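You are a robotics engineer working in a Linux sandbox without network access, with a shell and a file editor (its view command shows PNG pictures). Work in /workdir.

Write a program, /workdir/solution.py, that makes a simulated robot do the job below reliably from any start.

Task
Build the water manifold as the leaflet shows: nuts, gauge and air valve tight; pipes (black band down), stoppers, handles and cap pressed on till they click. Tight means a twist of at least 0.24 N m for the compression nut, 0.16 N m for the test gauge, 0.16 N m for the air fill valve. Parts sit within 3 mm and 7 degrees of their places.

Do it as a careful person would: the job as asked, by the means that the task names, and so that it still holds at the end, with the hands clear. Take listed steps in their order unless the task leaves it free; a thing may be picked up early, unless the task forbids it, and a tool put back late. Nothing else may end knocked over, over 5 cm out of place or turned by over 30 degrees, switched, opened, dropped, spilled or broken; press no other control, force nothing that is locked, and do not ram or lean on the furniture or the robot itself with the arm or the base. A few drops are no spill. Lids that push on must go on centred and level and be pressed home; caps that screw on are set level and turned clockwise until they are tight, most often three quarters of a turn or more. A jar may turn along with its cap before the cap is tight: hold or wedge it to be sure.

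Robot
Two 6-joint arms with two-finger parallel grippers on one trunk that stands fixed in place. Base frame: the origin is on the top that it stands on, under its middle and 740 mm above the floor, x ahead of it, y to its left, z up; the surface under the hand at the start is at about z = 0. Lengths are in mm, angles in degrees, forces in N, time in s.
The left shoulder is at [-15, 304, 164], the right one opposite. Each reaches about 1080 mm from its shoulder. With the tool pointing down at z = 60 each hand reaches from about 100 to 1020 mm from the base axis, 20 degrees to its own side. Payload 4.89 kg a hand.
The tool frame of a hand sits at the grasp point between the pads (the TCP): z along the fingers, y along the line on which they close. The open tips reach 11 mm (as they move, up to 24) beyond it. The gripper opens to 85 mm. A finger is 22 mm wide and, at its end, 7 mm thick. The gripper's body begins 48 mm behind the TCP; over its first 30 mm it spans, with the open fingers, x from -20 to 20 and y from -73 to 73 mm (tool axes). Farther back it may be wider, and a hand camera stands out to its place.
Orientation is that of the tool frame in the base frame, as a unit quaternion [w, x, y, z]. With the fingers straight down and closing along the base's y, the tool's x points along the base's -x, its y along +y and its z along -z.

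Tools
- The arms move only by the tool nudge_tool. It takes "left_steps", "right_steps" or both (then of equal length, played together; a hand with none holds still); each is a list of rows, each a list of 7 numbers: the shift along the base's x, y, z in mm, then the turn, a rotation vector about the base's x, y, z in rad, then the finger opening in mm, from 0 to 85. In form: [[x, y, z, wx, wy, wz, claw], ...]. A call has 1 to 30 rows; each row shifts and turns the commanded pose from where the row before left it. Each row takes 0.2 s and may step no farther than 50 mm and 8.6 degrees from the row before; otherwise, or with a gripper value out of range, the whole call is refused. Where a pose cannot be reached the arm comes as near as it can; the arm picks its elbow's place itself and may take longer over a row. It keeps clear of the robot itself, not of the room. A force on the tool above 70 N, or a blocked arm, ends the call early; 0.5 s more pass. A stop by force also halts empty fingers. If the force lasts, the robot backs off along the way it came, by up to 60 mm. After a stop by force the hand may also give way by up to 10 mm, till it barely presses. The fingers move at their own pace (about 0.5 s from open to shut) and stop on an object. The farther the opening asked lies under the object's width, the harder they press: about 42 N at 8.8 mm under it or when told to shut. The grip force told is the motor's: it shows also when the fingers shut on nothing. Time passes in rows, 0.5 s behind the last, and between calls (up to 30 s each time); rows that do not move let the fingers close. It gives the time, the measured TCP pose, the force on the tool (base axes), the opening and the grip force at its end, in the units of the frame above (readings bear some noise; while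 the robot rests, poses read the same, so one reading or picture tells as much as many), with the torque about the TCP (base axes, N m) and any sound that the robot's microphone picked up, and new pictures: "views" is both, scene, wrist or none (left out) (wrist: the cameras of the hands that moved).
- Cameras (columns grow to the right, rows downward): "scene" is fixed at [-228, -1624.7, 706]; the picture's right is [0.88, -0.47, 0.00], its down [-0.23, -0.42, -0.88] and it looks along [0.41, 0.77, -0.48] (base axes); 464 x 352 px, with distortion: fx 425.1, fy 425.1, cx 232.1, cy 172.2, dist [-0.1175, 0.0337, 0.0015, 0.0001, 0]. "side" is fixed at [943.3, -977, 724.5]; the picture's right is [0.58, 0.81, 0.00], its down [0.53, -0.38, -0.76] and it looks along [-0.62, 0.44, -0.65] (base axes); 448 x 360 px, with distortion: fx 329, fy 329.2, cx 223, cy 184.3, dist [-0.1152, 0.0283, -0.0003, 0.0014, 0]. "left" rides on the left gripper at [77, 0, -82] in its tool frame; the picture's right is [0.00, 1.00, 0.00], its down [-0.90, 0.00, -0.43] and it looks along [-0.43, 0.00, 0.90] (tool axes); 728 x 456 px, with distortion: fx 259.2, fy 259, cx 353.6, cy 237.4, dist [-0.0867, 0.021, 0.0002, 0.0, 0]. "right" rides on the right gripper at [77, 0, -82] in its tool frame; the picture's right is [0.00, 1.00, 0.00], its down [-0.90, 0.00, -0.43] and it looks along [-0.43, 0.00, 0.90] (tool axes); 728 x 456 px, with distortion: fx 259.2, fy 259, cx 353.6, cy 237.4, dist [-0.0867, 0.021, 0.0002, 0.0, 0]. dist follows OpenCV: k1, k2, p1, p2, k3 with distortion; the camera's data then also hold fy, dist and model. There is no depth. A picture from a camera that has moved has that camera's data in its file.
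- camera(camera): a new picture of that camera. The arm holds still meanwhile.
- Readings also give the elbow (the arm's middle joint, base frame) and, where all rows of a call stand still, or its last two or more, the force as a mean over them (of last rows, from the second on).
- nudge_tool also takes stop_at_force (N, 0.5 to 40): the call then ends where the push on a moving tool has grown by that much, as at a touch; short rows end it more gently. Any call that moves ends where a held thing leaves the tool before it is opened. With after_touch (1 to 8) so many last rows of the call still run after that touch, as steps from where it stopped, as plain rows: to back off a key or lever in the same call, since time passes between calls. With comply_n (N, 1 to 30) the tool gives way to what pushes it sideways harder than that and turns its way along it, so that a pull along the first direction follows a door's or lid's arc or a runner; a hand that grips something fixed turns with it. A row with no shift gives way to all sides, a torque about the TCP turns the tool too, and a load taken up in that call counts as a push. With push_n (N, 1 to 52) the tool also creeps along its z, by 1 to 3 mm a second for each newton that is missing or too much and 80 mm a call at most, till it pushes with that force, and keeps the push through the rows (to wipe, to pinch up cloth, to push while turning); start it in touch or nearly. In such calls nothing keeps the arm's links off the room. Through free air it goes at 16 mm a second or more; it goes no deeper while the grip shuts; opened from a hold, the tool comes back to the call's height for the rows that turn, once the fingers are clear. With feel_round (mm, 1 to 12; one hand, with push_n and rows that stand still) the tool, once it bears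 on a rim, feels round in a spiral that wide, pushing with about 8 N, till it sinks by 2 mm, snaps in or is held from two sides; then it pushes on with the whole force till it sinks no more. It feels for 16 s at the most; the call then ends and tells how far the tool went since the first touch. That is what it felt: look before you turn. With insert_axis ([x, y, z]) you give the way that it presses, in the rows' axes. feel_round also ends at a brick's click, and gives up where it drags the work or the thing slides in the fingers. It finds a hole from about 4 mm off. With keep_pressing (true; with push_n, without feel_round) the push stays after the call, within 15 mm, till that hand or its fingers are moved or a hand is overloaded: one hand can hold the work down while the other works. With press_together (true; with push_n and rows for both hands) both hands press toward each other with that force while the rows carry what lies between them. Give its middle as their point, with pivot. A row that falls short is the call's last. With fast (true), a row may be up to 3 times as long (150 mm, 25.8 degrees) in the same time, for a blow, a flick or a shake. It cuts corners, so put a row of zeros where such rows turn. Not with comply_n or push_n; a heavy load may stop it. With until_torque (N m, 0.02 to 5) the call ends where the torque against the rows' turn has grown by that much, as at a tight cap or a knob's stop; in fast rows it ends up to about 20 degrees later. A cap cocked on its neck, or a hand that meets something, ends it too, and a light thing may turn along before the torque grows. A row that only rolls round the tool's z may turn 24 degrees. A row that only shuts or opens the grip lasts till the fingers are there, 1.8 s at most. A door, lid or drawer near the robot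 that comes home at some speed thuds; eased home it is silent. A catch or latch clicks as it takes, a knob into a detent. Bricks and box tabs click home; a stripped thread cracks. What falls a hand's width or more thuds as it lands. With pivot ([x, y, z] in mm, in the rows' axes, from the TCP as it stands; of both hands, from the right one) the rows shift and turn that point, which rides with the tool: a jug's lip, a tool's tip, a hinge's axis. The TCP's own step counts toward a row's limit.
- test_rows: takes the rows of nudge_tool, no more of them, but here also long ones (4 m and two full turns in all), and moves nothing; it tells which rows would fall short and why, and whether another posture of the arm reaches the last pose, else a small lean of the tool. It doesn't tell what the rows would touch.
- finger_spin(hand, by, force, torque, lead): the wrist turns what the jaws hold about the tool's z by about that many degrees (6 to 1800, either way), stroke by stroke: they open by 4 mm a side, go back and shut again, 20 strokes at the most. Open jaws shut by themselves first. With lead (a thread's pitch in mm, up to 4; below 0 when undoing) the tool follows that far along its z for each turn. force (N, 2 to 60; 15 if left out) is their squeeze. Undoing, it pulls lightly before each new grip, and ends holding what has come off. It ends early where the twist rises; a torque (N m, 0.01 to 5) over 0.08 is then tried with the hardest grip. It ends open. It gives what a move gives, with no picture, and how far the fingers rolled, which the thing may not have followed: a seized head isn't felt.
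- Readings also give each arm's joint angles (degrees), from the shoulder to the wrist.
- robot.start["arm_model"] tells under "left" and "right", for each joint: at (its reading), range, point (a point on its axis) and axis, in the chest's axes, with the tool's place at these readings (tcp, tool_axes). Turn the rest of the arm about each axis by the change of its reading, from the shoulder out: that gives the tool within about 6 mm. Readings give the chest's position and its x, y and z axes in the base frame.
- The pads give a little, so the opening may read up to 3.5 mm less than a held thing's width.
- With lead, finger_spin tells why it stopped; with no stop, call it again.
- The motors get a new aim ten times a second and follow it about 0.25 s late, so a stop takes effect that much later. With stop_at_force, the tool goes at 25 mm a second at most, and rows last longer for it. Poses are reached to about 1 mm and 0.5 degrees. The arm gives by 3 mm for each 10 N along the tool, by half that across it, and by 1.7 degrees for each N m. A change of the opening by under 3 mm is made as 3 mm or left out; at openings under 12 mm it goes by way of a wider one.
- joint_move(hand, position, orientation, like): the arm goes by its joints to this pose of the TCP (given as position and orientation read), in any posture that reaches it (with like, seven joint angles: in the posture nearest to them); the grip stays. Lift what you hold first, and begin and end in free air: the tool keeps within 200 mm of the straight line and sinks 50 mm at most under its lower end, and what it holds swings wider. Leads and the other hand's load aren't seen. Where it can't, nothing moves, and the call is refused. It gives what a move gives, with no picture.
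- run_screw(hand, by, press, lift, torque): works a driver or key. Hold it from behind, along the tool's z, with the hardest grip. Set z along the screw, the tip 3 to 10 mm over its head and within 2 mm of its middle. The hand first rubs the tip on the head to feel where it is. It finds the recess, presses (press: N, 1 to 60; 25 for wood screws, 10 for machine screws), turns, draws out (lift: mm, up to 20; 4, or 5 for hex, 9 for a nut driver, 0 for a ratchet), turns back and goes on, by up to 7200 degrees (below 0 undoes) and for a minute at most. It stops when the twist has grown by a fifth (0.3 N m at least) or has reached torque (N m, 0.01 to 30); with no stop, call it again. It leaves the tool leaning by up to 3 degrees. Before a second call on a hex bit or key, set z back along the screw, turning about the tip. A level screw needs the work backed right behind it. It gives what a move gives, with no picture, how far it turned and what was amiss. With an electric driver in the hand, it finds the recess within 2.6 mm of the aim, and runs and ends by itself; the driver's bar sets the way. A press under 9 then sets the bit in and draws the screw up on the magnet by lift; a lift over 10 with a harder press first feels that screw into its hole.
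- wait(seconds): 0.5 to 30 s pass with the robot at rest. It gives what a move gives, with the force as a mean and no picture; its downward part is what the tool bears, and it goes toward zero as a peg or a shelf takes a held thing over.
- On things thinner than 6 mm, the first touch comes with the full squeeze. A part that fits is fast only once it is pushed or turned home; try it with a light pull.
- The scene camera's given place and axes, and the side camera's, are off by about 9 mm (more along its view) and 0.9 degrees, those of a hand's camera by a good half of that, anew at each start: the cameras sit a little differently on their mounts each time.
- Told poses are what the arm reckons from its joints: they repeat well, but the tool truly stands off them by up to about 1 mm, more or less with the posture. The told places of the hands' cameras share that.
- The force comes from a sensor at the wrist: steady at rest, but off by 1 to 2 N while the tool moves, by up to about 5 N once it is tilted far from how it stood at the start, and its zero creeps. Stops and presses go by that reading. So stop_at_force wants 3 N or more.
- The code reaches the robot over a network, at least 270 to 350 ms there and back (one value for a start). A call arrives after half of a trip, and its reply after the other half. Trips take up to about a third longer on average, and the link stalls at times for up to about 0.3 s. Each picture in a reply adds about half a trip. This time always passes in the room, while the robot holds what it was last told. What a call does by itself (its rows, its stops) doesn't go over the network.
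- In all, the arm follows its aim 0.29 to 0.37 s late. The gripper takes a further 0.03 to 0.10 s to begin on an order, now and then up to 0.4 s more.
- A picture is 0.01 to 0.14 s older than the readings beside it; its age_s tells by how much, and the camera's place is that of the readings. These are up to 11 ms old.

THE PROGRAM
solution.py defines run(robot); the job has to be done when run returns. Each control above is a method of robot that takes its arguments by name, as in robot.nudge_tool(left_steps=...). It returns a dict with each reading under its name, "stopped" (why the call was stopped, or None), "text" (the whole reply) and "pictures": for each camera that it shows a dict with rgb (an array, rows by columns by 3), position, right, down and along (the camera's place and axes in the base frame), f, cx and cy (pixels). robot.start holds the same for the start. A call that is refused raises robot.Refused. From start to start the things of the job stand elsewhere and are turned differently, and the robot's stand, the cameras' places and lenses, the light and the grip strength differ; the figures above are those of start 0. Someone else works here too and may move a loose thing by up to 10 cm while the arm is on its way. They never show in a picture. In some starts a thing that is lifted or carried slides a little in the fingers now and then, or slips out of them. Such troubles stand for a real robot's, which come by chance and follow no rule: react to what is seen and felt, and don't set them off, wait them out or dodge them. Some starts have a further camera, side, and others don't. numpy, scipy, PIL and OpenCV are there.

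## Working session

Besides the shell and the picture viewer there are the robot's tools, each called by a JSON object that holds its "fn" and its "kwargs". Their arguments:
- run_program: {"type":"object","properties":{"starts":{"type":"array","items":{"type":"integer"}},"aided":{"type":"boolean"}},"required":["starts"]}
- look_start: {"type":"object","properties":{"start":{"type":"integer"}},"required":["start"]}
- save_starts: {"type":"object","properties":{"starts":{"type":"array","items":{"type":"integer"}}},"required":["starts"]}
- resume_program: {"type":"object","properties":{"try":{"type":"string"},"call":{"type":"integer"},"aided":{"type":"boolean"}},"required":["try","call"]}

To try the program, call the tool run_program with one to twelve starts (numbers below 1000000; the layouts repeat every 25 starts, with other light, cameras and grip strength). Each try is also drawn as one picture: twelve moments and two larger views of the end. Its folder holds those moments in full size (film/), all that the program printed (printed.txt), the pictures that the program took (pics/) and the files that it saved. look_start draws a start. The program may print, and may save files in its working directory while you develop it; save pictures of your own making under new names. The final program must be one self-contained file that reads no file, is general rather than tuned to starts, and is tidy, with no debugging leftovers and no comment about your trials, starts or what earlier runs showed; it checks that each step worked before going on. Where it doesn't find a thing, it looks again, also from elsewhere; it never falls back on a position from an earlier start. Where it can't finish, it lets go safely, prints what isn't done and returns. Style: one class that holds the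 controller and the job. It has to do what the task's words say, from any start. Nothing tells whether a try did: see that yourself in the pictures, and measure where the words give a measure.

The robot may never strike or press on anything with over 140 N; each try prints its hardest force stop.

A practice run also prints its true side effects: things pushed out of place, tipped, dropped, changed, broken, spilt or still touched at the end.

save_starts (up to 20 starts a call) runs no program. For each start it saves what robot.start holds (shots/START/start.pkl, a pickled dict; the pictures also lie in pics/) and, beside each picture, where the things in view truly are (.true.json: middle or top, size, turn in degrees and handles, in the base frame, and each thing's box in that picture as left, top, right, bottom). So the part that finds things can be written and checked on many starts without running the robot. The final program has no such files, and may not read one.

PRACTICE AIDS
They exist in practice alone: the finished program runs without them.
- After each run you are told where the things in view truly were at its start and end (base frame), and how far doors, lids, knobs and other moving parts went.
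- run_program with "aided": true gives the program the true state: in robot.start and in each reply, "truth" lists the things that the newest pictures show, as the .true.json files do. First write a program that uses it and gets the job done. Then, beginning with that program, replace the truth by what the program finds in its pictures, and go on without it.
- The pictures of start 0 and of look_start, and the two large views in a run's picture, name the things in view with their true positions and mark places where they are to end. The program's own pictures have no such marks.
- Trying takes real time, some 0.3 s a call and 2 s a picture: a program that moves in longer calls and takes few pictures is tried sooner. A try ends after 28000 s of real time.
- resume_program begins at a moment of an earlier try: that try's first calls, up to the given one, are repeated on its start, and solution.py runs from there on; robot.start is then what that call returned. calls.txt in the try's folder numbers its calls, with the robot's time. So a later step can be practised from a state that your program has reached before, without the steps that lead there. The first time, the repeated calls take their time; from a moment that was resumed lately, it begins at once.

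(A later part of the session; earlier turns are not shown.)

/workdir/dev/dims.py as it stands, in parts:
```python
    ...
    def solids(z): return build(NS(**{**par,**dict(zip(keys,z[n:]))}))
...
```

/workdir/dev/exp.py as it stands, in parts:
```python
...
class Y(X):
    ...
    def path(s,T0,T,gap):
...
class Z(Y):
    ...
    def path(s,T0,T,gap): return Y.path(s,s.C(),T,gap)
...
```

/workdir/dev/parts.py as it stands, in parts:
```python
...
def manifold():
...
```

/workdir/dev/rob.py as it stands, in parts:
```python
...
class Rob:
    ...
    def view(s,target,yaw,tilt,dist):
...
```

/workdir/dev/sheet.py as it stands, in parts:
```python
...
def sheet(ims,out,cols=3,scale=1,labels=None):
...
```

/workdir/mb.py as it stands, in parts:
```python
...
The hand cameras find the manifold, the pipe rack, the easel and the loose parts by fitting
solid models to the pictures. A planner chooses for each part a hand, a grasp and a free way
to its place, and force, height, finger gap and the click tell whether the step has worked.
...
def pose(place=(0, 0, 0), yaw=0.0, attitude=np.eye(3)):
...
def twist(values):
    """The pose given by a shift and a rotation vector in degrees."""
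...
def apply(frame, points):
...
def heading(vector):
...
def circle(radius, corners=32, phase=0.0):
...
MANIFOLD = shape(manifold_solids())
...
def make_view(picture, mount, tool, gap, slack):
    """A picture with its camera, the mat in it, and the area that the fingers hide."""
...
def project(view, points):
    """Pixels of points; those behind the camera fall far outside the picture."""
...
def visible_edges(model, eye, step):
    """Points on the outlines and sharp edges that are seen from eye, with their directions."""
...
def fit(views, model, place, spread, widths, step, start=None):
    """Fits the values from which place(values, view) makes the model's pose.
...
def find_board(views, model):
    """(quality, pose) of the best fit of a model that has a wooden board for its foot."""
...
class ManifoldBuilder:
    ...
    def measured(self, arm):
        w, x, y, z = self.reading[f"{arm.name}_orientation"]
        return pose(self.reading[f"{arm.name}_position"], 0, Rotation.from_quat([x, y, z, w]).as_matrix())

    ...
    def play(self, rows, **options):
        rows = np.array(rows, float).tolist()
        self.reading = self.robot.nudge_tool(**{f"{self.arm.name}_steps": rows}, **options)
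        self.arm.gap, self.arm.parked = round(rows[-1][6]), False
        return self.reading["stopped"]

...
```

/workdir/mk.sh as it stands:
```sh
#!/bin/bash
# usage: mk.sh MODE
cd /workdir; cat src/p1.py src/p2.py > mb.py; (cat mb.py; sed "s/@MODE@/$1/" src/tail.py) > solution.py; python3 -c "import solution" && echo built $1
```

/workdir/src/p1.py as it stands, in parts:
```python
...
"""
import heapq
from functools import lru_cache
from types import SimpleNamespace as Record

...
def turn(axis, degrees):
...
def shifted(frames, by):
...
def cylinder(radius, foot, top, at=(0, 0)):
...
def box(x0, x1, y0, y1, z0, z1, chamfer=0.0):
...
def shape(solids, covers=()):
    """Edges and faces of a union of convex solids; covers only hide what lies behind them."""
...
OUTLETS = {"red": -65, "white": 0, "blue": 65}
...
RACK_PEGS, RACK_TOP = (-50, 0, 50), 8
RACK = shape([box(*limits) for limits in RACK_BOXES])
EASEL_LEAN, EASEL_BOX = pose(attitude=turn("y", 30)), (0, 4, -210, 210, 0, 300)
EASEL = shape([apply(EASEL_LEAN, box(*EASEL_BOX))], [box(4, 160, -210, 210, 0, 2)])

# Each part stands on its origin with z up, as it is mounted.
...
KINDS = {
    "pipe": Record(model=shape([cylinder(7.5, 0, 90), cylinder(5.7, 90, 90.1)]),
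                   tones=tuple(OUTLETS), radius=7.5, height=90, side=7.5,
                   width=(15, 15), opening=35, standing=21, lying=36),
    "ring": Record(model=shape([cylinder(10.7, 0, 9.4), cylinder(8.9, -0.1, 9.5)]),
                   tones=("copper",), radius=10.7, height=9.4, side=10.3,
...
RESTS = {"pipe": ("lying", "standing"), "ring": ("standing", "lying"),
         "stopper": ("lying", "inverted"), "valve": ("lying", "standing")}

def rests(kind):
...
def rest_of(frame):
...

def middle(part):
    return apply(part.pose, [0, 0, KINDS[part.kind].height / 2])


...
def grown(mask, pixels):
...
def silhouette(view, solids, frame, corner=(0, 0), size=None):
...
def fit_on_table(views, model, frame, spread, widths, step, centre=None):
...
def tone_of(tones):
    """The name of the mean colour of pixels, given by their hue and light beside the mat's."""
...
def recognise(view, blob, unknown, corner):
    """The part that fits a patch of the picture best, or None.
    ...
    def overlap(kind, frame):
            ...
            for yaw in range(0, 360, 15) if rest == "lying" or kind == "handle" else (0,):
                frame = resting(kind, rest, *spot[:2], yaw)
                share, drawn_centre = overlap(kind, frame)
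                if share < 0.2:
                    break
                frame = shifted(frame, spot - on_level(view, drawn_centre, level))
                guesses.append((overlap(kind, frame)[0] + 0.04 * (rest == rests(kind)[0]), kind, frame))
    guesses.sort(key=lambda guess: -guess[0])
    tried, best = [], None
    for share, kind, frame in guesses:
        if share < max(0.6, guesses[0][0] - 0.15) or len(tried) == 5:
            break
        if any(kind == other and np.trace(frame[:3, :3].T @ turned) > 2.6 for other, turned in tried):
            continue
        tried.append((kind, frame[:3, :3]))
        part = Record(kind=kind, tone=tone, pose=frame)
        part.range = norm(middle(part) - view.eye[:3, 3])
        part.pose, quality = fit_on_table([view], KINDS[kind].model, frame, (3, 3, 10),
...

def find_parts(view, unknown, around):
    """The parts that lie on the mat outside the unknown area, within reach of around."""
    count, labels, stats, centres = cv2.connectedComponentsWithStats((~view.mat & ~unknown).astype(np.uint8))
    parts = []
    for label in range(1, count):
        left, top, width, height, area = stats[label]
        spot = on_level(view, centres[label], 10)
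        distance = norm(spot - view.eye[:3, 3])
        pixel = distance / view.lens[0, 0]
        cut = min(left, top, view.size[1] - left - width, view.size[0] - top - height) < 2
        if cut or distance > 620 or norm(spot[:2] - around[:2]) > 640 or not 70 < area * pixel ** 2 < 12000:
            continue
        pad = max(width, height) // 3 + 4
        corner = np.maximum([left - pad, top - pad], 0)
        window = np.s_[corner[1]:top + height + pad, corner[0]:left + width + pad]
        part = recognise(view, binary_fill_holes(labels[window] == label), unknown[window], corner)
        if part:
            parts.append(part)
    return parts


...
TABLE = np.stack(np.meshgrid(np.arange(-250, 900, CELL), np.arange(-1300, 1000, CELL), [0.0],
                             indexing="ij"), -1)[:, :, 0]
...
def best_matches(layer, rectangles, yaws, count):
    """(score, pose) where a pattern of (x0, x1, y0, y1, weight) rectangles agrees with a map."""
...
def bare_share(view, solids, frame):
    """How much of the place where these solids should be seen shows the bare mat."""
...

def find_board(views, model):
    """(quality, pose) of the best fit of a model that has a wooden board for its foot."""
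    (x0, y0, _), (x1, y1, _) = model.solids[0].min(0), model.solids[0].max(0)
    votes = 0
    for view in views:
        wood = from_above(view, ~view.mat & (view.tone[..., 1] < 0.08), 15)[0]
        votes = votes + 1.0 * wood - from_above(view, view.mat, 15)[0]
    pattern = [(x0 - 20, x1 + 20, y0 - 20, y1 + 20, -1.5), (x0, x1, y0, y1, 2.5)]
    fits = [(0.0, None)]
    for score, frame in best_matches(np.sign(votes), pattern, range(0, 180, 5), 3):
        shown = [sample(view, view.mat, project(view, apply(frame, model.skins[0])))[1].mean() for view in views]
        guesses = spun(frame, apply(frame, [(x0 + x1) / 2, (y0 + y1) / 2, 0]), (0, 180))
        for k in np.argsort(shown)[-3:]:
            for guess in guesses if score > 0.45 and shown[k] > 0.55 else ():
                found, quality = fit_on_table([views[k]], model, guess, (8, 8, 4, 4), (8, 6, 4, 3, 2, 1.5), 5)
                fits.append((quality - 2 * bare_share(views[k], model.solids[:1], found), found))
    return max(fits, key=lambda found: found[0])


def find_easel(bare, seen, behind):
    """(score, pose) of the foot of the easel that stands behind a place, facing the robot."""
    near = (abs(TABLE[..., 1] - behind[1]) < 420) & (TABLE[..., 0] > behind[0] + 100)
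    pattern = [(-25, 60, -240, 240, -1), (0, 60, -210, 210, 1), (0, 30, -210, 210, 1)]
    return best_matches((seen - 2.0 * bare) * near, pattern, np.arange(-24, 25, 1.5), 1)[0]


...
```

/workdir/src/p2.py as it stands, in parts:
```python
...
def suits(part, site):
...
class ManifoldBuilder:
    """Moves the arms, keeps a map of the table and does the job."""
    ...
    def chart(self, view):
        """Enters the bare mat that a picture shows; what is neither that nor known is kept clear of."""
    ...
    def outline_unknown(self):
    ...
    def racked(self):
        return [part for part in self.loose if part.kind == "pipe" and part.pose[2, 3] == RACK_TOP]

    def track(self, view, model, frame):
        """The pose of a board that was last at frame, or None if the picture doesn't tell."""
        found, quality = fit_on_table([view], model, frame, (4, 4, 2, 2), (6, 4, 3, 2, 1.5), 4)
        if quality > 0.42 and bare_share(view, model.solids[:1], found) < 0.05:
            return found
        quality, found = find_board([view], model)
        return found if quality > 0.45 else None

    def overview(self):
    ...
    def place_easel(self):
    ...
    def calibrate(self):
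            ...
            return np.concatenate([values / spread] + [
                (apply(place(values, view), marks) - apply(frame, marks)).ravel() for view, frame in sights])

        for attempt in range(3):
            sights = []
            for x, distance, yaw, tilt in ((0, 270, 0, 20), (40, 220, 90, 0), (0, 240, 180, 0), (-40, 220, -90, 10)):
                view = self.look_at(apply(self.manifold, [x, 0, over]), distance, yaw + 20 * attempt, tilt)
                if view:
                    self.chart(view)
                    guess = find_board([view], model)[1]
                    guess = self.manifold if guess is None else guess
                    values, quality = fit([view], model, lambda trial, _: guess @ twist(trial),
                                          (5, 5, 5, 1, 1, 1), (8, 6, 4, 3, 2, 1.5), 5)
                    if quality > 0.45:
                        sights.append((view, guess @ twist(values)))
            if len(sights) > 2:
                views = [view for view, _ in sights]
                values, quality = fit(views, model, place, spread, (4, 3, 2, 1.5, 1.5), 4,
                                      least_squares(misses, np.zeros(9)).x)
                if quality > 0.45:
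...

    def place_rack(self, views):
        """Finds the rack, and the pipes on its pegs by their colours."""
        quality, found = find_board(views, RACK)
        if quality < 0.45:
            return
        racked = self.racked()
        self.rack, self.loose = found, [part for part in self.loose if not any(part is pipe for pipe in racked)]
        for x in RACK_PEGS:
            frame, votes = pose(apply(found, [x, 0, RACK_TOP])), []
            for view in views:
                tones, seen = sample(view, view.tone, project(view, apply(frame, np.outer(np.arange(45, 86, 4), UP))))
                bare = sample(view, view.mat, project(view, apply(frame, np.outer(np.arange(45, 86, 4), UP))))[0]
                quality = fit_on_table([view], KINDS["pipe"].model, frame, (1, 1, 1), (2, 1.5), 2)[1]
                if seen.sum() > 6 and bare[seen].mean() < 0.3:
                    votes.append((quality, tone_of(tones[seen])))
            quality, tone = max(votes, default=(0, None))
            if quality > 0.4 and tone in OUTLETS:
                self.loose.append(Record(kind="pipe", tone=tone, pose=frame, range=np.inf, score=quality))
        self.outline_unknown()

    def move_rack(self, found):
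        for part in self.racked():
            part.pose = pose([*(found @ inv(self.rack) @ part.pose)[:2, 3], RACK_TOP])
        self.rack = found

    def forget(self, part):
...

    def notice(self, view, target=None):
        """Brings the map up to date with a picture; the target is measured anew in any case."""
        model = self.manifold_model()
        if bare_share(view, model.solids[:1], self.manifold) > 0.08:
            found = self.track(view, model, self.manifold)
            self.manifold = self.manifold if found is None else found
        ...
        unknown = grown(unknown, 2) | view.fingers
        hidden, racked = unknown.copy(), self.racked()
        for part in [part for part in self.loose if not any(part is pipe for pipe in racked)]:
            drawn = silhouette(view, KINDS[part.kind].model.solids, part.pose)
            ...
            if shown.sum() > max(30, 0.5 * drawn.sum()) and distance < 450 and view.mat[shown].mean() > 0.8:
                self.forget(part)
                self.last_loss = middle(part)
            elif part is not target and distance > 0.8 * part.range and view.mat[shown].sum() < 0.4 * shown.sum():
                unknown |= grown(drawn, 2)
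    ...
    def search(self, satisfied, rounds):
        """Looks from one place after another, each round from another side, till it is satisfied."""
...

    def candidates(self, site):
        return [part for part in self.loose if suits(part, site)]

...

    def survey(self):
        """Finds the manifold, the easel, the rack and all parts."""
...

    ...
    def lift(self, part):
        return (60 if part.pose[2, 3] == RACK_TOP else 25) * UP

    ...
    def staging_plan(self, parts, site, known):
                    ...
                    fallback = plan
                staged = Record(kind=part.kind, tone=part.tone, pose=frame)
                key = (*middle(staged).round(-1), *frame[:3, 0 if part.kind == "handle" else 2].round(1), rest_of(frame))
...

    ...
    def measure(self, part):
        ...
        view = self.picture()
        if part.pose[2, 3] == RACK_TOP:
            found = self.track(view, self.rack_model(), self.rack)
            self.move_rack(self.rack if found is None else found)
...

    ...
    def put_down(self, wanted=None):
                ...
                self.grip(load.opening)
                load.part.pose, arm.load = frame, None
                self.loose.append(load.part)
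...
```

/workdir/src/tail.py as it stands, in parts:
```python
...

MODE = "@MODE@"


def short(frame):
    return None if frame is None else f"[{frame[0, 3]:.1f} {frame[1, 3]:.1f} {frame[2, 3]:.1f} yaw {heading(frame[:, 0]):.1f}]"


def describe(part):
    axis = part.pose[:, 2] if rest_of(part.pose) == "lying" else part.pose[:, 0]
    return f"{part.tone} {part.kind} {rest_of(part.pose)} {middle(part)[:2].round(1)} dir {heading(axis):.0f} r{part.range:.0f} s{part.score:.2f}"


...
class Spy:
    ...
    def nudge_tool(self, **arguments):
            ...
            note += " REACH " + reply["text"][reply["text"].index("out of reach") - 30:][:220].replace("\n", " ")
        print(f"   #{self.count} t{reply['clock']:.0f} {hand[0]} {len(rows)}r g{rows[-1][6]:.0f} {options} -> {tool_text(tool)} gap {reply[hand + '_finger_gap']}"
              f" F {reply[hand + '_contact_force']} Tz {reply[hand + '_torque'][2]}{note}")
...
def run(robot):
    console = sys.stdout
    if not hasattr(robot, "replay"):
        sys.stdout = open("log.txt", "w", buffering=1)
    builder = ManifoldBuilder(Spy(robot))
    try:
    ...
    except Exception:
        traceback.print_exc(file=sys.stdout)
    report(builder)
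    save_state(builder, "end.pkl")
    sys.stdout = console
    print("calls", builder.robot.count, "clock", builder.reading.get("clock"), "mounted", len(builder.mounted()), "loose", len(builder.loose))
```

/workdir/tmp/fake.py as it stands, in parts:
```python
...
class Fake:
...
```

```bash
cd /workdir && python3 - <<'E'
s=open('src/tail.py').read()
s=s.replace('''MODE = "@MODE@"
''','''MODE = "@MODE@"
console, LOG = print, None


def print(*things):
    if LOG:
        LOG.write(" ".join(map(str, things)) + "\\n")
    else:
        console(*things)
''')
s=s.replace('''    console = sys.stdout
    if not hasattr(robot, "replay"):
        sys.stdout = open("log.txt", "w", buffering=1)
''','''    global LOG
    if not hasattr(robot, "replay"):
        LOG = open("log.txt", "w", buffering=1)
''')
s=s.replace("traceback.print_exc(file=sys.stdout)","print(traceback.format_exc())\n        console('CRASH', traceback.format_exc()[-300:])")
s=s.replace('''    sys.stdout = console
    print("calls"''','''    console("calls"''')
open('src/tail.py','w').write(s)
E
./mk.sh survey; cat > tmp/tape.py <<'E'
import sys,pickle,time,glob; sys.path[:0]=['/workdir']
import numpy as np,cv2
from mb import *
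from sheet import sheet
def load(run):
    d=glob.glob(f'/workdir/runs/{run}')[-1] if '*' in run else f'/workdir/runs/{run}'
    out=[]
    with open(d+'/tape.pkl','rb') as f:
        while True:
            try: out.append(pickle.load(f))
            except Exception: break
    return out
def decode(p): return {**p,'rgb':cv2.imdecode(p['rgb'],-1)}
def toolpose(r,h): o=r[h+'_orientation']; return pose(r[h+'_position'],0,Rotation.from_quat([*o[1:],o[0]]).as_matrix())
def shots(tape):
    """(call, hand, picture, reading)"""
    r=tape[0][2]; out=[]
    for k,(name,a,reply) in enumerate(tape):
        if name=='nudge_tool': r=reply
        if name=='camera': out.append((k,a['camera'],reply['pictures'][a['camera']],r))
    return out
def view_of(shot,mount=None):
    k,h,p,r=shot; p=decode(p)
    v=make_view(p,np.eye(4) if mount is None else mount,toolpose(r,h),min(85,r[h+'_finger_gap']),18 if mount is None else 5); v.bgr=p['rgb'][...,::-1].copy(); v.call=k
    return v
def overlay(im,view,model,frame,col,step=1.5,zoom=1,corner=(0,0)):
    P,_=visible_edges(model,apply(inv(frame),view.eye[:3,3]),step)
    for p in (project(view,apply(frame,P))-corner+0.5)*zoom-0.5: cv2.circle(im,(int(round(p[0])),int(round(p[1]))),0,col,-1)
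def text(im,s,u,col=(255,255,255),sc=0.4): cv2.putText(im,s,(int(u[0]),int(u[1])),0,sc,col,1,cv2.LINE_AA)
def state(run,name='end.pkl'): return Record(**pickle.load(open(f'/workdir/runs/{run}/{name}','rb')))
f=lambda M:None if M is None else np.round([*M[:2,3],heading(M[:,0])],1)
class Replay:
    replay=True
    class Refused(Exception): pass
    def __init__(s,run): s.tape=load(run); s.k=0; s.start=s.out(s.tape[0][2])
    def out(s,r): r=dict(r); r['pictures']={k:decode(p) for k,p in r['pictures'].items()}; return r
    def next(s,name,a):
        s.k+=1
        if s.k>=len(s.tape): raise SystemExit('tape ends')
        n,b,r=s.tape[s.k]
        if n!=name: raise SystemExit(f'diverged at {s.k}')
        return s.out(r)
    def nudge_tool(s,**a): return s.next('nudge_tool',a)
    def camera(s,**a): return s.next('camera',a)
E
cat > tmp/c9.py <<'E'
from tape import *
S=shots(load('010_start209')); ims=[]
for s in S[2:8]:
    v=view_of(s); q,g=find_board([v],MANIFOLD)
    if g is None: print(s[0],'none'); g=state('010_start209').manifold
    values, quality = fit([v], MANIFOLD, lambda trial, _: g @ twist(trial),(5, 5, 5, 1, 1, 1), (8, 6, 4, 3, 2, 1.5), 5)
    print(s[0],round(q,2),f(g),values.round(1),round(quality,2))
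    overlay(v.bgr,v,MANIFOLD,g@twist(values),(255,255,0),3); ims.append(v.bgr)
sheet(ims[:4],'/workdir/tmp/a.png',2,1)
E
cd tmp && python3 c9.py
```

```text
built surveyTraceback (most recent call last):
  File "/workdir/tmp/c9.py", line 2, in <module>
    S=shots(load('010_start209')); ims=[]
            ~~~~^^^^^^^^^^^^^^^^
  File "/workdir/tmp/tape.py", line 8, in load
    with open(d+'/tape.pkl','rb') as f:
         ~~~~^^^^^^^^^^^^^^^^^^^^
FileNotFoundError: [Errno 2] No such file or directory: '/workdir/runs/010_start209/tape.pkl'
```

View /workdir/tmp/a.png

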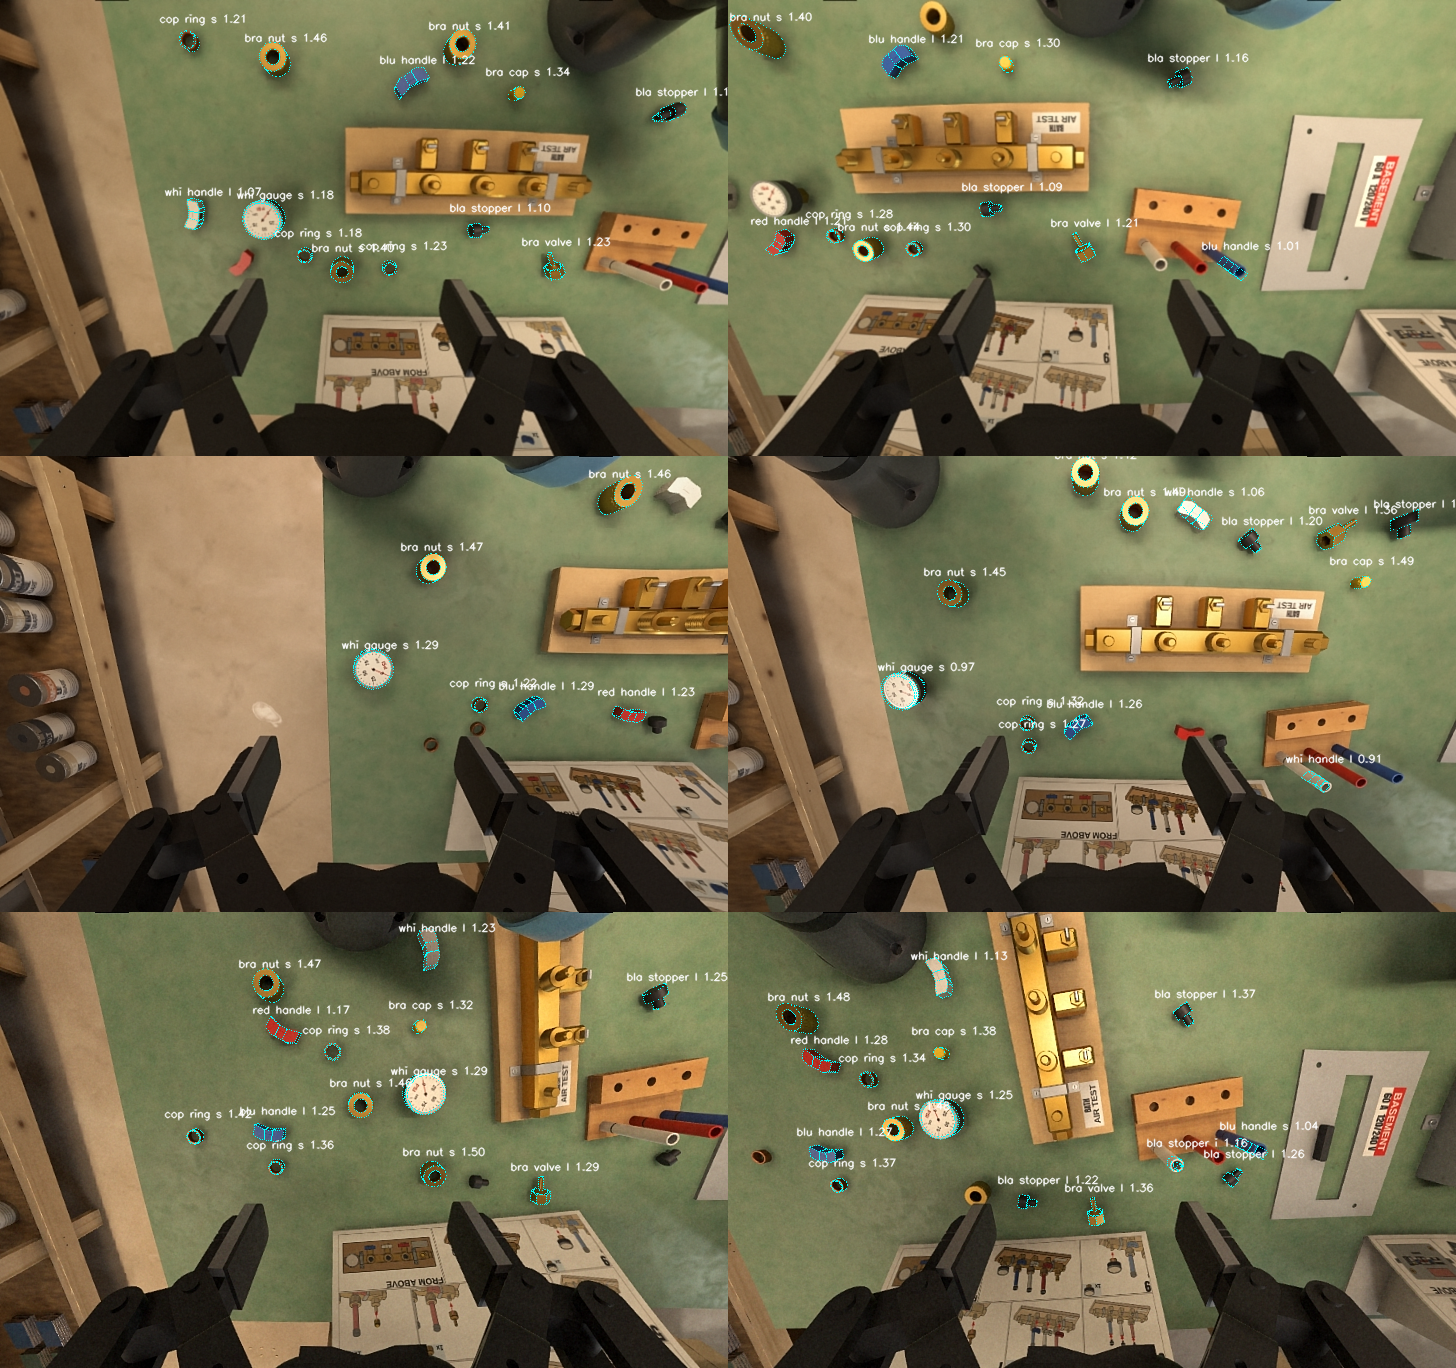

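```bash
cd /workdir && ls -la runs/010_start209 runs/010_start200; ls runs/010_start209/pics | head -20; cat runs/010_start209/pics/009_right.json 2>/dev/null | head -c 900
```

```text
runs/010_start200:
total 1652
drwxr-xr-x  4 agent agent    4096 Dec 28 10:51 .
drwxr-xr-x 38 agent agent    4096 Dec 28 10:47 ..
-rw-r--r--  1 agent agent     778 Jan  1  1970 calls.txt
drwxr-xr-x  2 agent agent    4096 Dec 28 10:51 film
-rw-r--r--  1 agent agent 1565406 Jan  1  1970 film.png
drwxr-xr-x  2 agent agent    4096 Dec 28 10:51 pics
-rw-r--r--  1 agent agent    5311 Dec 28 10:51 printed.txt
-rw-r--r--  1 agent agent   91242 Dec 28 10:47 solution.py

runs/010_start209:
total 1636
drwxr-xr-x  4 agent agent    4096 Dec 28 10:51 .
drwxr-xr-x 38 agent agent    4096 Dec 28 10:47 ..
-rw-r--r--  1 agent agent     625 Jan  1  1970 calls.txt
drwxr-xr-x  2 agent agent    4096 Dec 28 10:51 film
-rw-r--r--  1 agent agent 1552517 Jan  1  1970 film.png
drwxr-xr-x  2 agent agent    4096 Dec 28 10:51 pics
-rw-r--r--  1 agent agent    2881 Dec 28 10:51 printed.txt
-rw-r--r--  1 agent agent   91242 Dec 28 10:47 solution.py
000_left.json
000_left.png
000_right.json
000_right.png
000_scene.json
000_scene.png
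000_side.json
000_side.png
006_right.json
006_right.png
008_right.json
008_right.png
011_right.json
011_right.png
013_right.json
013_right.png
016_right.json
016_right.png
020_right.json
020_right.png
```

```bash
cd /workdir && sed -i 's/not hasattr(robot, "replay")/getattr(robot, "replay", None) is not True/' src/tail.py && ./mk.sh survey && cat runs/010_start209/pics/011_right.json | head -c 700; cat >> tmp/tape.py <<'E'
import json,os
def pic_views(run,mount=None):
    d=f'/workdir/runs/{run}/pics/'; out=[]
    cam=None
    for fn in sorted(glob.glob(d+'*_right.json')):
        p=json.load(open(fn)); p['rgb']=cv2.imread(fn[:-4]+'png')[...,::-1].copy()
        a,_,b=np.linalg.svd(np.array([p[k] for k in('right','down','along')]).T); told=pose(p['position'],0,a@b)
        if cam is None:
            s=np.sin(np.radians(25.46)); c=np.cos(np.radians(25.46))
            cam=pose([77,0,-82],0,np.array([[0,1,0],[-c,0,-s],[-s,0,c]]).T); continue
        v=make_view(p,np.eye(4) if mount is None else mount,told@inv(cam),85,18 if mount is None else 5); v.bgr=p['rgb'][...,::-1].copy(); v.call=int(os.path.basename(fn)[:3]); out.append(v)
    return out
E
cat > tmp/c9.py <<'E'
from tape import *
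V=pic_views('010_start209'); ims=[]
for v in V[2:8]:
    q,g=find_board([v],MANIFOLD)
    if g is None: print(v.call,'none'); g=pose([206.9,-88.9,0],109.5)
    values, quality = fit([v], MANIFOLD, lambda trial, _: g @ twist(trial),(5, 5, 5, 1, 1, 1), (8, 6, 4, 3, 2, 1.5), 5)
    print(v.call,round(q,2),f(g),values.round(1),round(quality,2))
    overlay(v.bgr,v,MANIFOLD,g@twist(values),(255,255,0),3); ims.append(v.bgr)
sheet(ims[:4],'/workdir/tmp/a.png',2,1)
E
cd tmp && python3 c9.py
```

```text
built survey
{"position": [262.0, -89.2, 303.3], "right": [-0.005, 1.0, 0.0016], "down": [0.9955, 0.0048, 0.0947], "along": [0.0947, 0.0021, -0.9955], "f": 259.2, "cx": 353.6, "cy": 237.4, "fy": 259.0, "dist": [-0.0867, 0.021, 0.0002, 0.0, 0], "model": "radial", "age_s": 0.047}11 0.72 [206.4 -88.8 109.6] [ 0.   0.1 -0.   0.1 -0.1 -0. ] 0.74
13 0.37 [178.4 -30.5 109.6] [-0.3  0.1  0.3  0.1  0.3  0. ] 0.51
16 0.71 [203.3 -98.2 109.6] [-0.  -0.   0.8 -0.   0.1  0. ] 0.73
20 0.8 [210.1 -95.3 109.6] [ 0.1 -0.1  0.4 -0.1 -0.2 -0. ] 0.82
23 0.75 [204.9 -88.6 109.6] [ 0.   0.  -0.1  0.1 -0.1 -0. ] 0.76
25 0.39 [195.5 -81.1 109.6] [0.1 0.  0.4 0.1 0.5 0. ] 0.43
```

View /workdir/tmp/a.png

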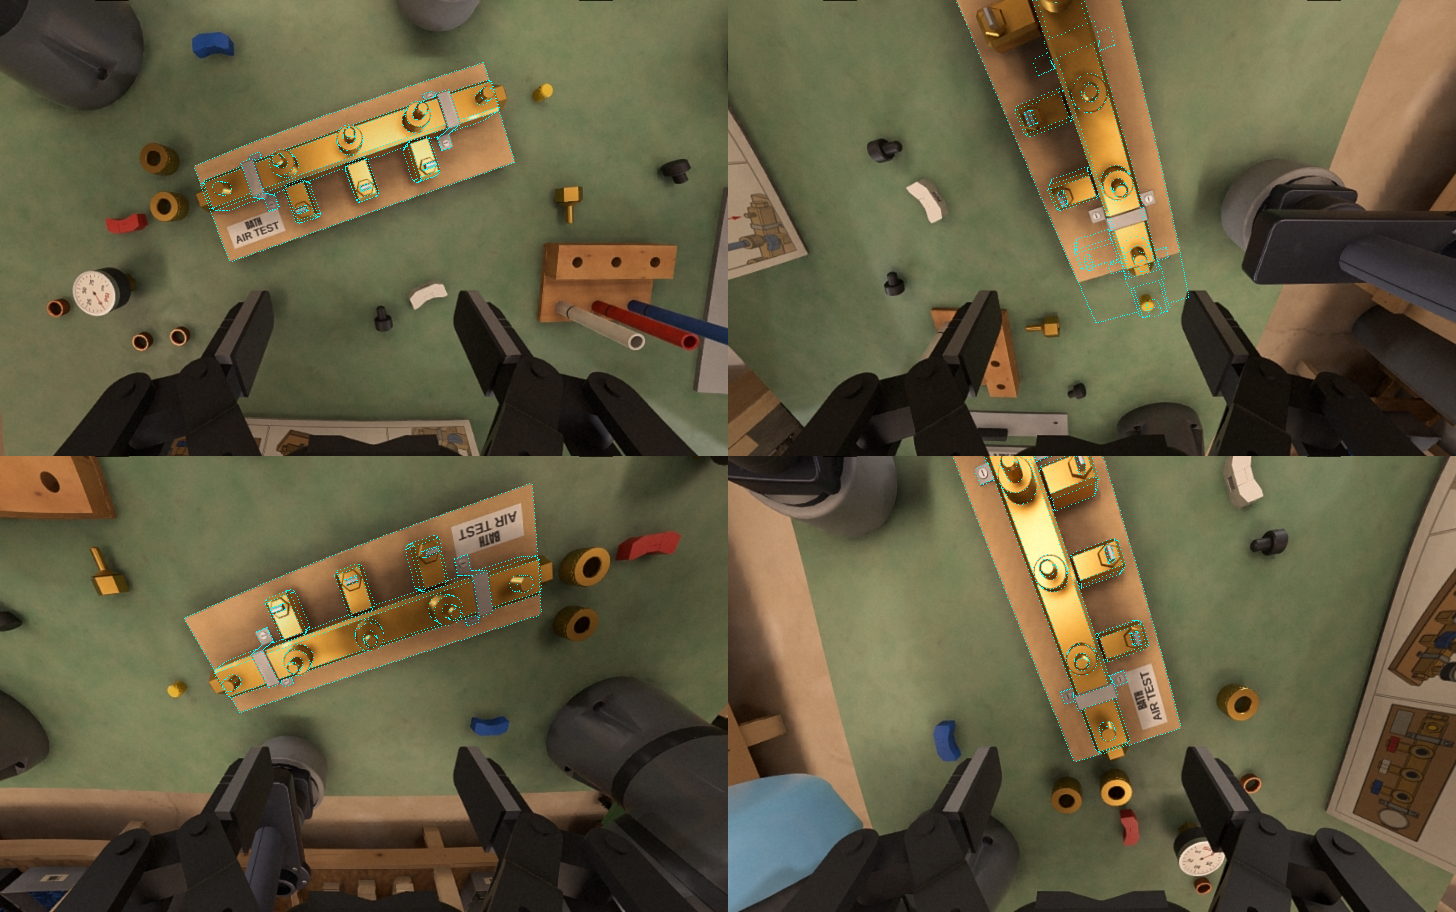

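```bash
cd /workdir && python3 - <<'E'
import re
def sub(s,a,b,n=1):
    assert s.count(a)>=1,a
    if n==1: assert s.count(a)==1,a
    return s.replace(a,b)
def between(s,a,b,new):
    i=s.index(a); j=s.index(b,i); return s[:i]+new+s[j:]
s=open('src/p1.py').read()
s=sub(s,'''         "stopper": ("lying", "inverted"), "valve": ("lying", "standing")}''','''         "stopper": ("lying", "inverted"), "valve": ("lying", "standing"),
         "handle": ("lying", "standing", "inverted")}''')
s=sub(s,'''def middle(part):''','''def make_part(kind, tone, frame, score=1.3, racked=False):
    """score tells how well the part fitted the picture, range from how far that was taken."""
    return Record(kind=kind, tone=tone, pose=frame, score=score, range=300.0, racked=racked, home=False)


def doubt(part):
    return part.range * (1.6 - part.score) ** 2


def middle(part):''')
s=between(s,"    tried, best = [], None\n","def find_parts(",'''    tried, fits = [], [(0.0, None)]
    for share, kind, frame in guesses:
        if share < max(0.6, guesses[0][0] - 0.15) or len(tried) == 5:
            break
        if any(kind == other and np.trace(frame[:3, :3].T @ turned) > 2.6 for other, turned in tried):
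            continue
        tried.append((kind, frame[:3, :3]))
        part = make_part(kind, tone, frame)
        part.range = norm(middle(part) - view.eye[:3, 3])
        part.pose, quality = fit_on_table([view], KINDS[kind].model, frame, (3, 3, 10),
                                          (3, 2, 1.5, 1.2), part.range / 250, middle(part))
        share = overlap(kind, part.pose)[0]
        part.score = share + 0.5 * quality
        if share > 0.66 and quality > 0.3 and part.score > 0.93:
            fits.append((part.score + part.range / 2500 * (rest_of(frame) == rests(kind)[0]), part))
    return max(fits, key=lambda found: found[0])[1]


''')
s=sub(s,'''        part = recognise(view, binary_fill_holes(labels[window] == label), unknown[window], corner)
        if part:
''','''        blob = binary_fill_holes(labels[window] == label)
        runs_on = (unknown & ~view.mat)[window][grown(blob, 1) & ~blob].mean() > 0.15
        part = not runs_on and recognise(view, blob, unknown[window], corner)
        if part:
''')
s=sub(s,'''def find_board(views, model):
    """(quality, pose) of the best fit of a model that has a wooden board for its foot."""''','''def find_board(views, model, taken=False):
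    """(quality, pose) of the best fit of a model on a wooden board, off the part of the map that is taken."""''')
s=sub(s,"best_matches(np.sign(votes), pattern, range(0, 180, 5), 3)","best_matches(np.where(taken, 0, np.sign(votes)), pattern, range(0, 180, 5), 4)")
s=sub(s,"shown[k] > 0.55","shown[k] > 0.7")
s=sub(s,'''def find_easel(''','''def settle(view, model, frame):
    """(quality, pose) of the best fit of a model that is within about 15 mm of frame."""
    fits = [fit_on_table([view], model, shifted(frame, [x, y, 0]), (6, 6, 3, 4), (8, 6, 4, 3, 2, 1.5), 6)[::-1]
            for x in (-10, 0, 10) for y in (-10, 0, 10)]
    return max(fits, key=lambda found: found[0])


def find_easel(''')
s=sub(s,'''EASEL_LEAN, EASEL_BOX = pose(attitude=turn("y", 30)), (0, 4, -210, 210, 0, 300)
EASEL = shape([apply(EASEL_LEAN, box(*EASEL_BOX))], [box(4, 160, -210, 210, 0, 2)])
''','''EASEL_LEAN = pose(attitude=turn("y", 30))
EASEL = shape([apply(EASEL_LEAN, box(-2, 10, -225, 225, 0, 310)), box(0, 170, -225, 225, 0, 2)])
''')
open('src/p1.py','w').write(s)

s=open('src/p2.py').read()
s=sub(s,'''                    guess = find_board([view], model)[1]
                    guess = self.manifold if guess is None else guess
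''','''                    guess = settle(view, model, self.manifold)[1]
''')
s=sub(s,'''        return [part for part in self.loose if part.kind == "pipe" and part.pose[2, 3] == RACK_TOP]''','''        return [part for part in self.loose if part.racked]''')
s=sub(s,'''        quality, found = find_board([view], model)
        return found if quality > 0.45 else None
''','''        quality, found = settle(view, model, frame)
        if quality > 0.5 and bare_share(view, model.solids[:1], found) < 0.05:
            return found
        quality, found = find_board([view], model)
        return found if quality > 0.55 else None
''')
s=between(s,"    def place_rack(","    def move_rack(",'''    def place_rack(self, views):
        """Finds the rack, and the pipes on its pegs by their colours."""
        on_manifold = (abs(apply(inv(self.manifold), TABLE)) < [180, 65, 1]).all(-1)
        quality, found = find_board(views, RACK, on_manifold)
        if quality < 0.5:
            return
        self.rack = fit_on_table(views, RACK, found, (3, 3, 2), (3, 2, 1.5), 4)[0]
        self.loose = [part for part in self.loose if not part.racked]
        frames, votes = [pose(apply(self.rack, [x, 0, RACK_TOP])) for x in RACK_PEGS], [Counter() for _ in RACK_PEGS]
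        for view in views:
            hidden = view.fingers.copy()
            for k in np.argsort([norm((frame - view.eye)[:3, 3]) for frame in frames]):
                shown = silhouette(view, [cylinder(5, 45, 85)], frames[k]) & ~hidden
                hidden |= silhouette(view, [cylinder(9, 0, 92)], frames[k])
                if shown.sum() > 20:
                    votes[k][None if view.mat[shown].mean() > 0.3 else tone_of(view.tone[shown])] += shown.sum()
        for frame, tones in zip(frames, votes):
            tone = max(tones, key=tones.get, default=None)
            if tone in OUTLETS:
                self.loose.append(make_part("pipe", tone, frame, racked=True))
        self.outline_unknown()

''')
s=between(s,"        hidden, racked = unknown.copy(), self.racked()\n","        self.chart(view)\n\n    def viewpoints",'''        hidden = unknown.copy()
        for part in [part for part in self.loose if not part.racked]:
            drawn = silhouette(view, KINDS[part.kind].model.solids, part.pose)
            shown, distance = drawn & ~hidden, norm(middle(part) - view.eye[:3, 3])
            settled = part is not target and part.score > 1.05 and distance > 0.8 * part.range
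            if shown.sum() > max(30, 0.5 * drawn.sum()) and distance < 450 and view.mat[shown].mean() > 0.8:
                self.lose(part)
            elif settled and view.mat[shown].sum() < 0.4 * shown.sum():
                unknown |= grown(drawn, 2)
        for found in find_parts(view, unknown, self.manifold[:3, 3]):
            near = [part for part in self.loose
                    if norm((middle(part) - middle(found))[:2]) < 0.9 * (KINDS[part.kind].side + KINDS[found.kind].side)]
            if not near:
                self.loose.append(found)
            elif not near[0].racked and (doubt(found) < 1.5 * doubt(near[0]) or near[0] is target):
                vars(near[0]).update(vars(found))
''')
s=sub(s,'''    def notice(self, view''','''    def lose(self, part):
        self.forget(part)
        self.last_loss = middle(part)

    def notice(self, view''')
s=sub(s,'''                self.forget(part)
                self.last_loss = middle(part)
''','''                self.lose(part)
''')
s=between(s,"    def candidates(self, site):","    def survey(",'''    def wanted(self, site):
        return sum(suits(site, other) for other in self.sites if not other.part)

    def candidates(self, site):
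        """The surest of the parts that suit a site, no more than are still wanted."""
        return sorted([part for part in self.loose if suits(part, site)], key=doubt)[:self.wanted(site)]

    def all_found(self):
        return all(sum(part.score > 1.02 for part in self.candidates(site)) == self.wanted(site) for site in self.sites)

''')
s=sub(s,"(60 if part.pose[2, 3] == RACK_TOP else 25)","(60 if part.racked else 25)")
s=sub(s,"        if part.pose[2, 3] == RACK_TOP:\n","        if part.racked:\n")
s=sub(s,"staged = Record(kind=part.kind, tone=part.tone, pose=frame)","staged = make_part(part.kind, part.tone, frame)")
s=sub(s,"load.part.pose, arm.load = frame, None","load.part.pose, load.part.racked, arm.load = frame, False, None")
open('src/p2.py','w').write(s)
s=open('src/p1.py').read()
s=sub(s,"import heapq\n","import heapq\nfrom collections import Counter\n")
open('src/p1.py','w').write(s)
E
cat > ed.py <<'E'
class F:
    def __init__(s,p): s.p='/workdir/src/'+p; s.s=open(s.p).read()
    def __enter__(s): return s
    def __exit__(s,t,*a):
        if t is None: open(s.p,'w').write(s.s)
    def sub(s,a,b):
        assert s.s.count(a)==1,(s.s.count(a),a); s.s=s.s.replace(a,b)
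    def all(s,a,b):
        assert s.s.count(a)>=1,a; s.s=s.s.replace(a,b)
    def between(s,a,b,new):
        assert s.s.count(a)==1,(s.s.count(a),a)
        i=s.s.index(a); j=s.s.index(b,i); s.s=s.s[:i]+new+s.s[j:]
E
./mk.sh survey; cat > tmp/sv2.py <<'E'
from tape import *
import re,solution,mb
from fake import Fake
def check(b,n):
    T=pickle.load(open(f'/workdir/tmp/truth{n%25}.pkl','rb')); used=set(); out=[]; errs=[]
    for t in T:
        if 'manifold' in t['name']: out.append(f"M{(b.manifold[:2,3]-t['centre'][:2]).round(1)}"); continue
        kind=[k for k in('ring','nut','stopper','handle','pipe') if k in t['name']][0]
        c=[p for p in b.loose if norm(middle(p)[:2]-t['centre'][:2])<8 and p.kind==kind and (kind not in('pipe','handle') or p.tone in t['name'])]
        if not c: out.append(f"MISS {t['name']} {t['centre']}"); continue
        used.add(id(c[0])); errs.append(norm(middle(c[0])[:2]-t['centre'][:2]))
        if rest_of(c[0].pose)!=('lying' if t['tilt']>45 else 'standing'): out.append('REST '+solution.describe(c[0]))
        elif t['tilt']>45:
            d=(heading(c[0].pose[:,2])-t['yaw']-(180 if kind=='stopper' else -90)+180)%360-180
            if abs(d)>12: out.append(f'DIR {d:.0f} '+solution.describe(c[0]))
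    out+=[('+' if p.kind in('cap','gauge','valve') else 'EXTRA ')+(f'{p.kind}:{rest_of(p.pose)[0]}:{p.score:.2f}' if p.kind in('cap','gauge','valve') else solution.describe(p)) for p in b.loose if id(p) not in used]
    print(n,f'err {np.mean(errs):.1f}/{max(errs):.1f}',' | '.join(out))
if __name__=='__main__':
  for n in (200,202,203,204,205,207,218):
    run=f'010_start{n}'; t=open(f'/workdir/runs/{run}/printed.txt').read()
    m=re.search(r'manifold \[(\S+) (\S+) \S+ yaw (\S+)\] mount \[(.*?)\] \[(.*?)\]',t)
    mount=twist(np.array((m[4]+' '+m[5]).split(),float)); V=pic_views(run,mount)
    b=mb.ManifoldBuilder(Fake(n%25)); b.manifold=pose([float(m[1]),float(m[2]),0],float(m[3]))
    V=V[2:6]+V[:2]+V[6:8]
    for v in V: b.chart(v)
    b.place_easel(); b.place_rack(V)
    for v in V: b.notice(v)
    print('all found',b.all_found(),end=' '); check(b,n)
E
cd tmp; python3 sv2.py
```

```text
built survey
all found True 200 err 1.2/2.2 M[-0.3 -0.8] | +cap:s:1.30 | +valve:l:1.22 | +gauge:s:1.31
all found True 202 err 0.9/2.3 M[-0.3 -0.5] | +cap:s:1.35 | +valve:l:1.27 | +gauge:s:1.11
all found False 203 err 1.0/1.7 M[0.4 0. ] | +valve:l:1.17 | +gauge:s:1.04 | +cap:s:1.28
all found True 204 err 1.7/3.1 M[-1.   1.4] | +cap:s:1.29 | +valve:l:1.31 | +gauge:s:1.43
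all found True 205 err 2.2/3.2 M[-0.1  0. ] | +cap:s:1.36 | +valve:l:1.15 | +gauge:s:1.20
all found True 207 err 1.7/3.4 M[-0.4 -0.3] | +cap:s:1.38 | +valve:l:1.26 | +gauge:s:1.21
all found True 218 err 1.1/1.8 M[-0.2  1.4] | +cap:s:1.36 | +valve:l:1.19 | +gauge:s:1.21
```

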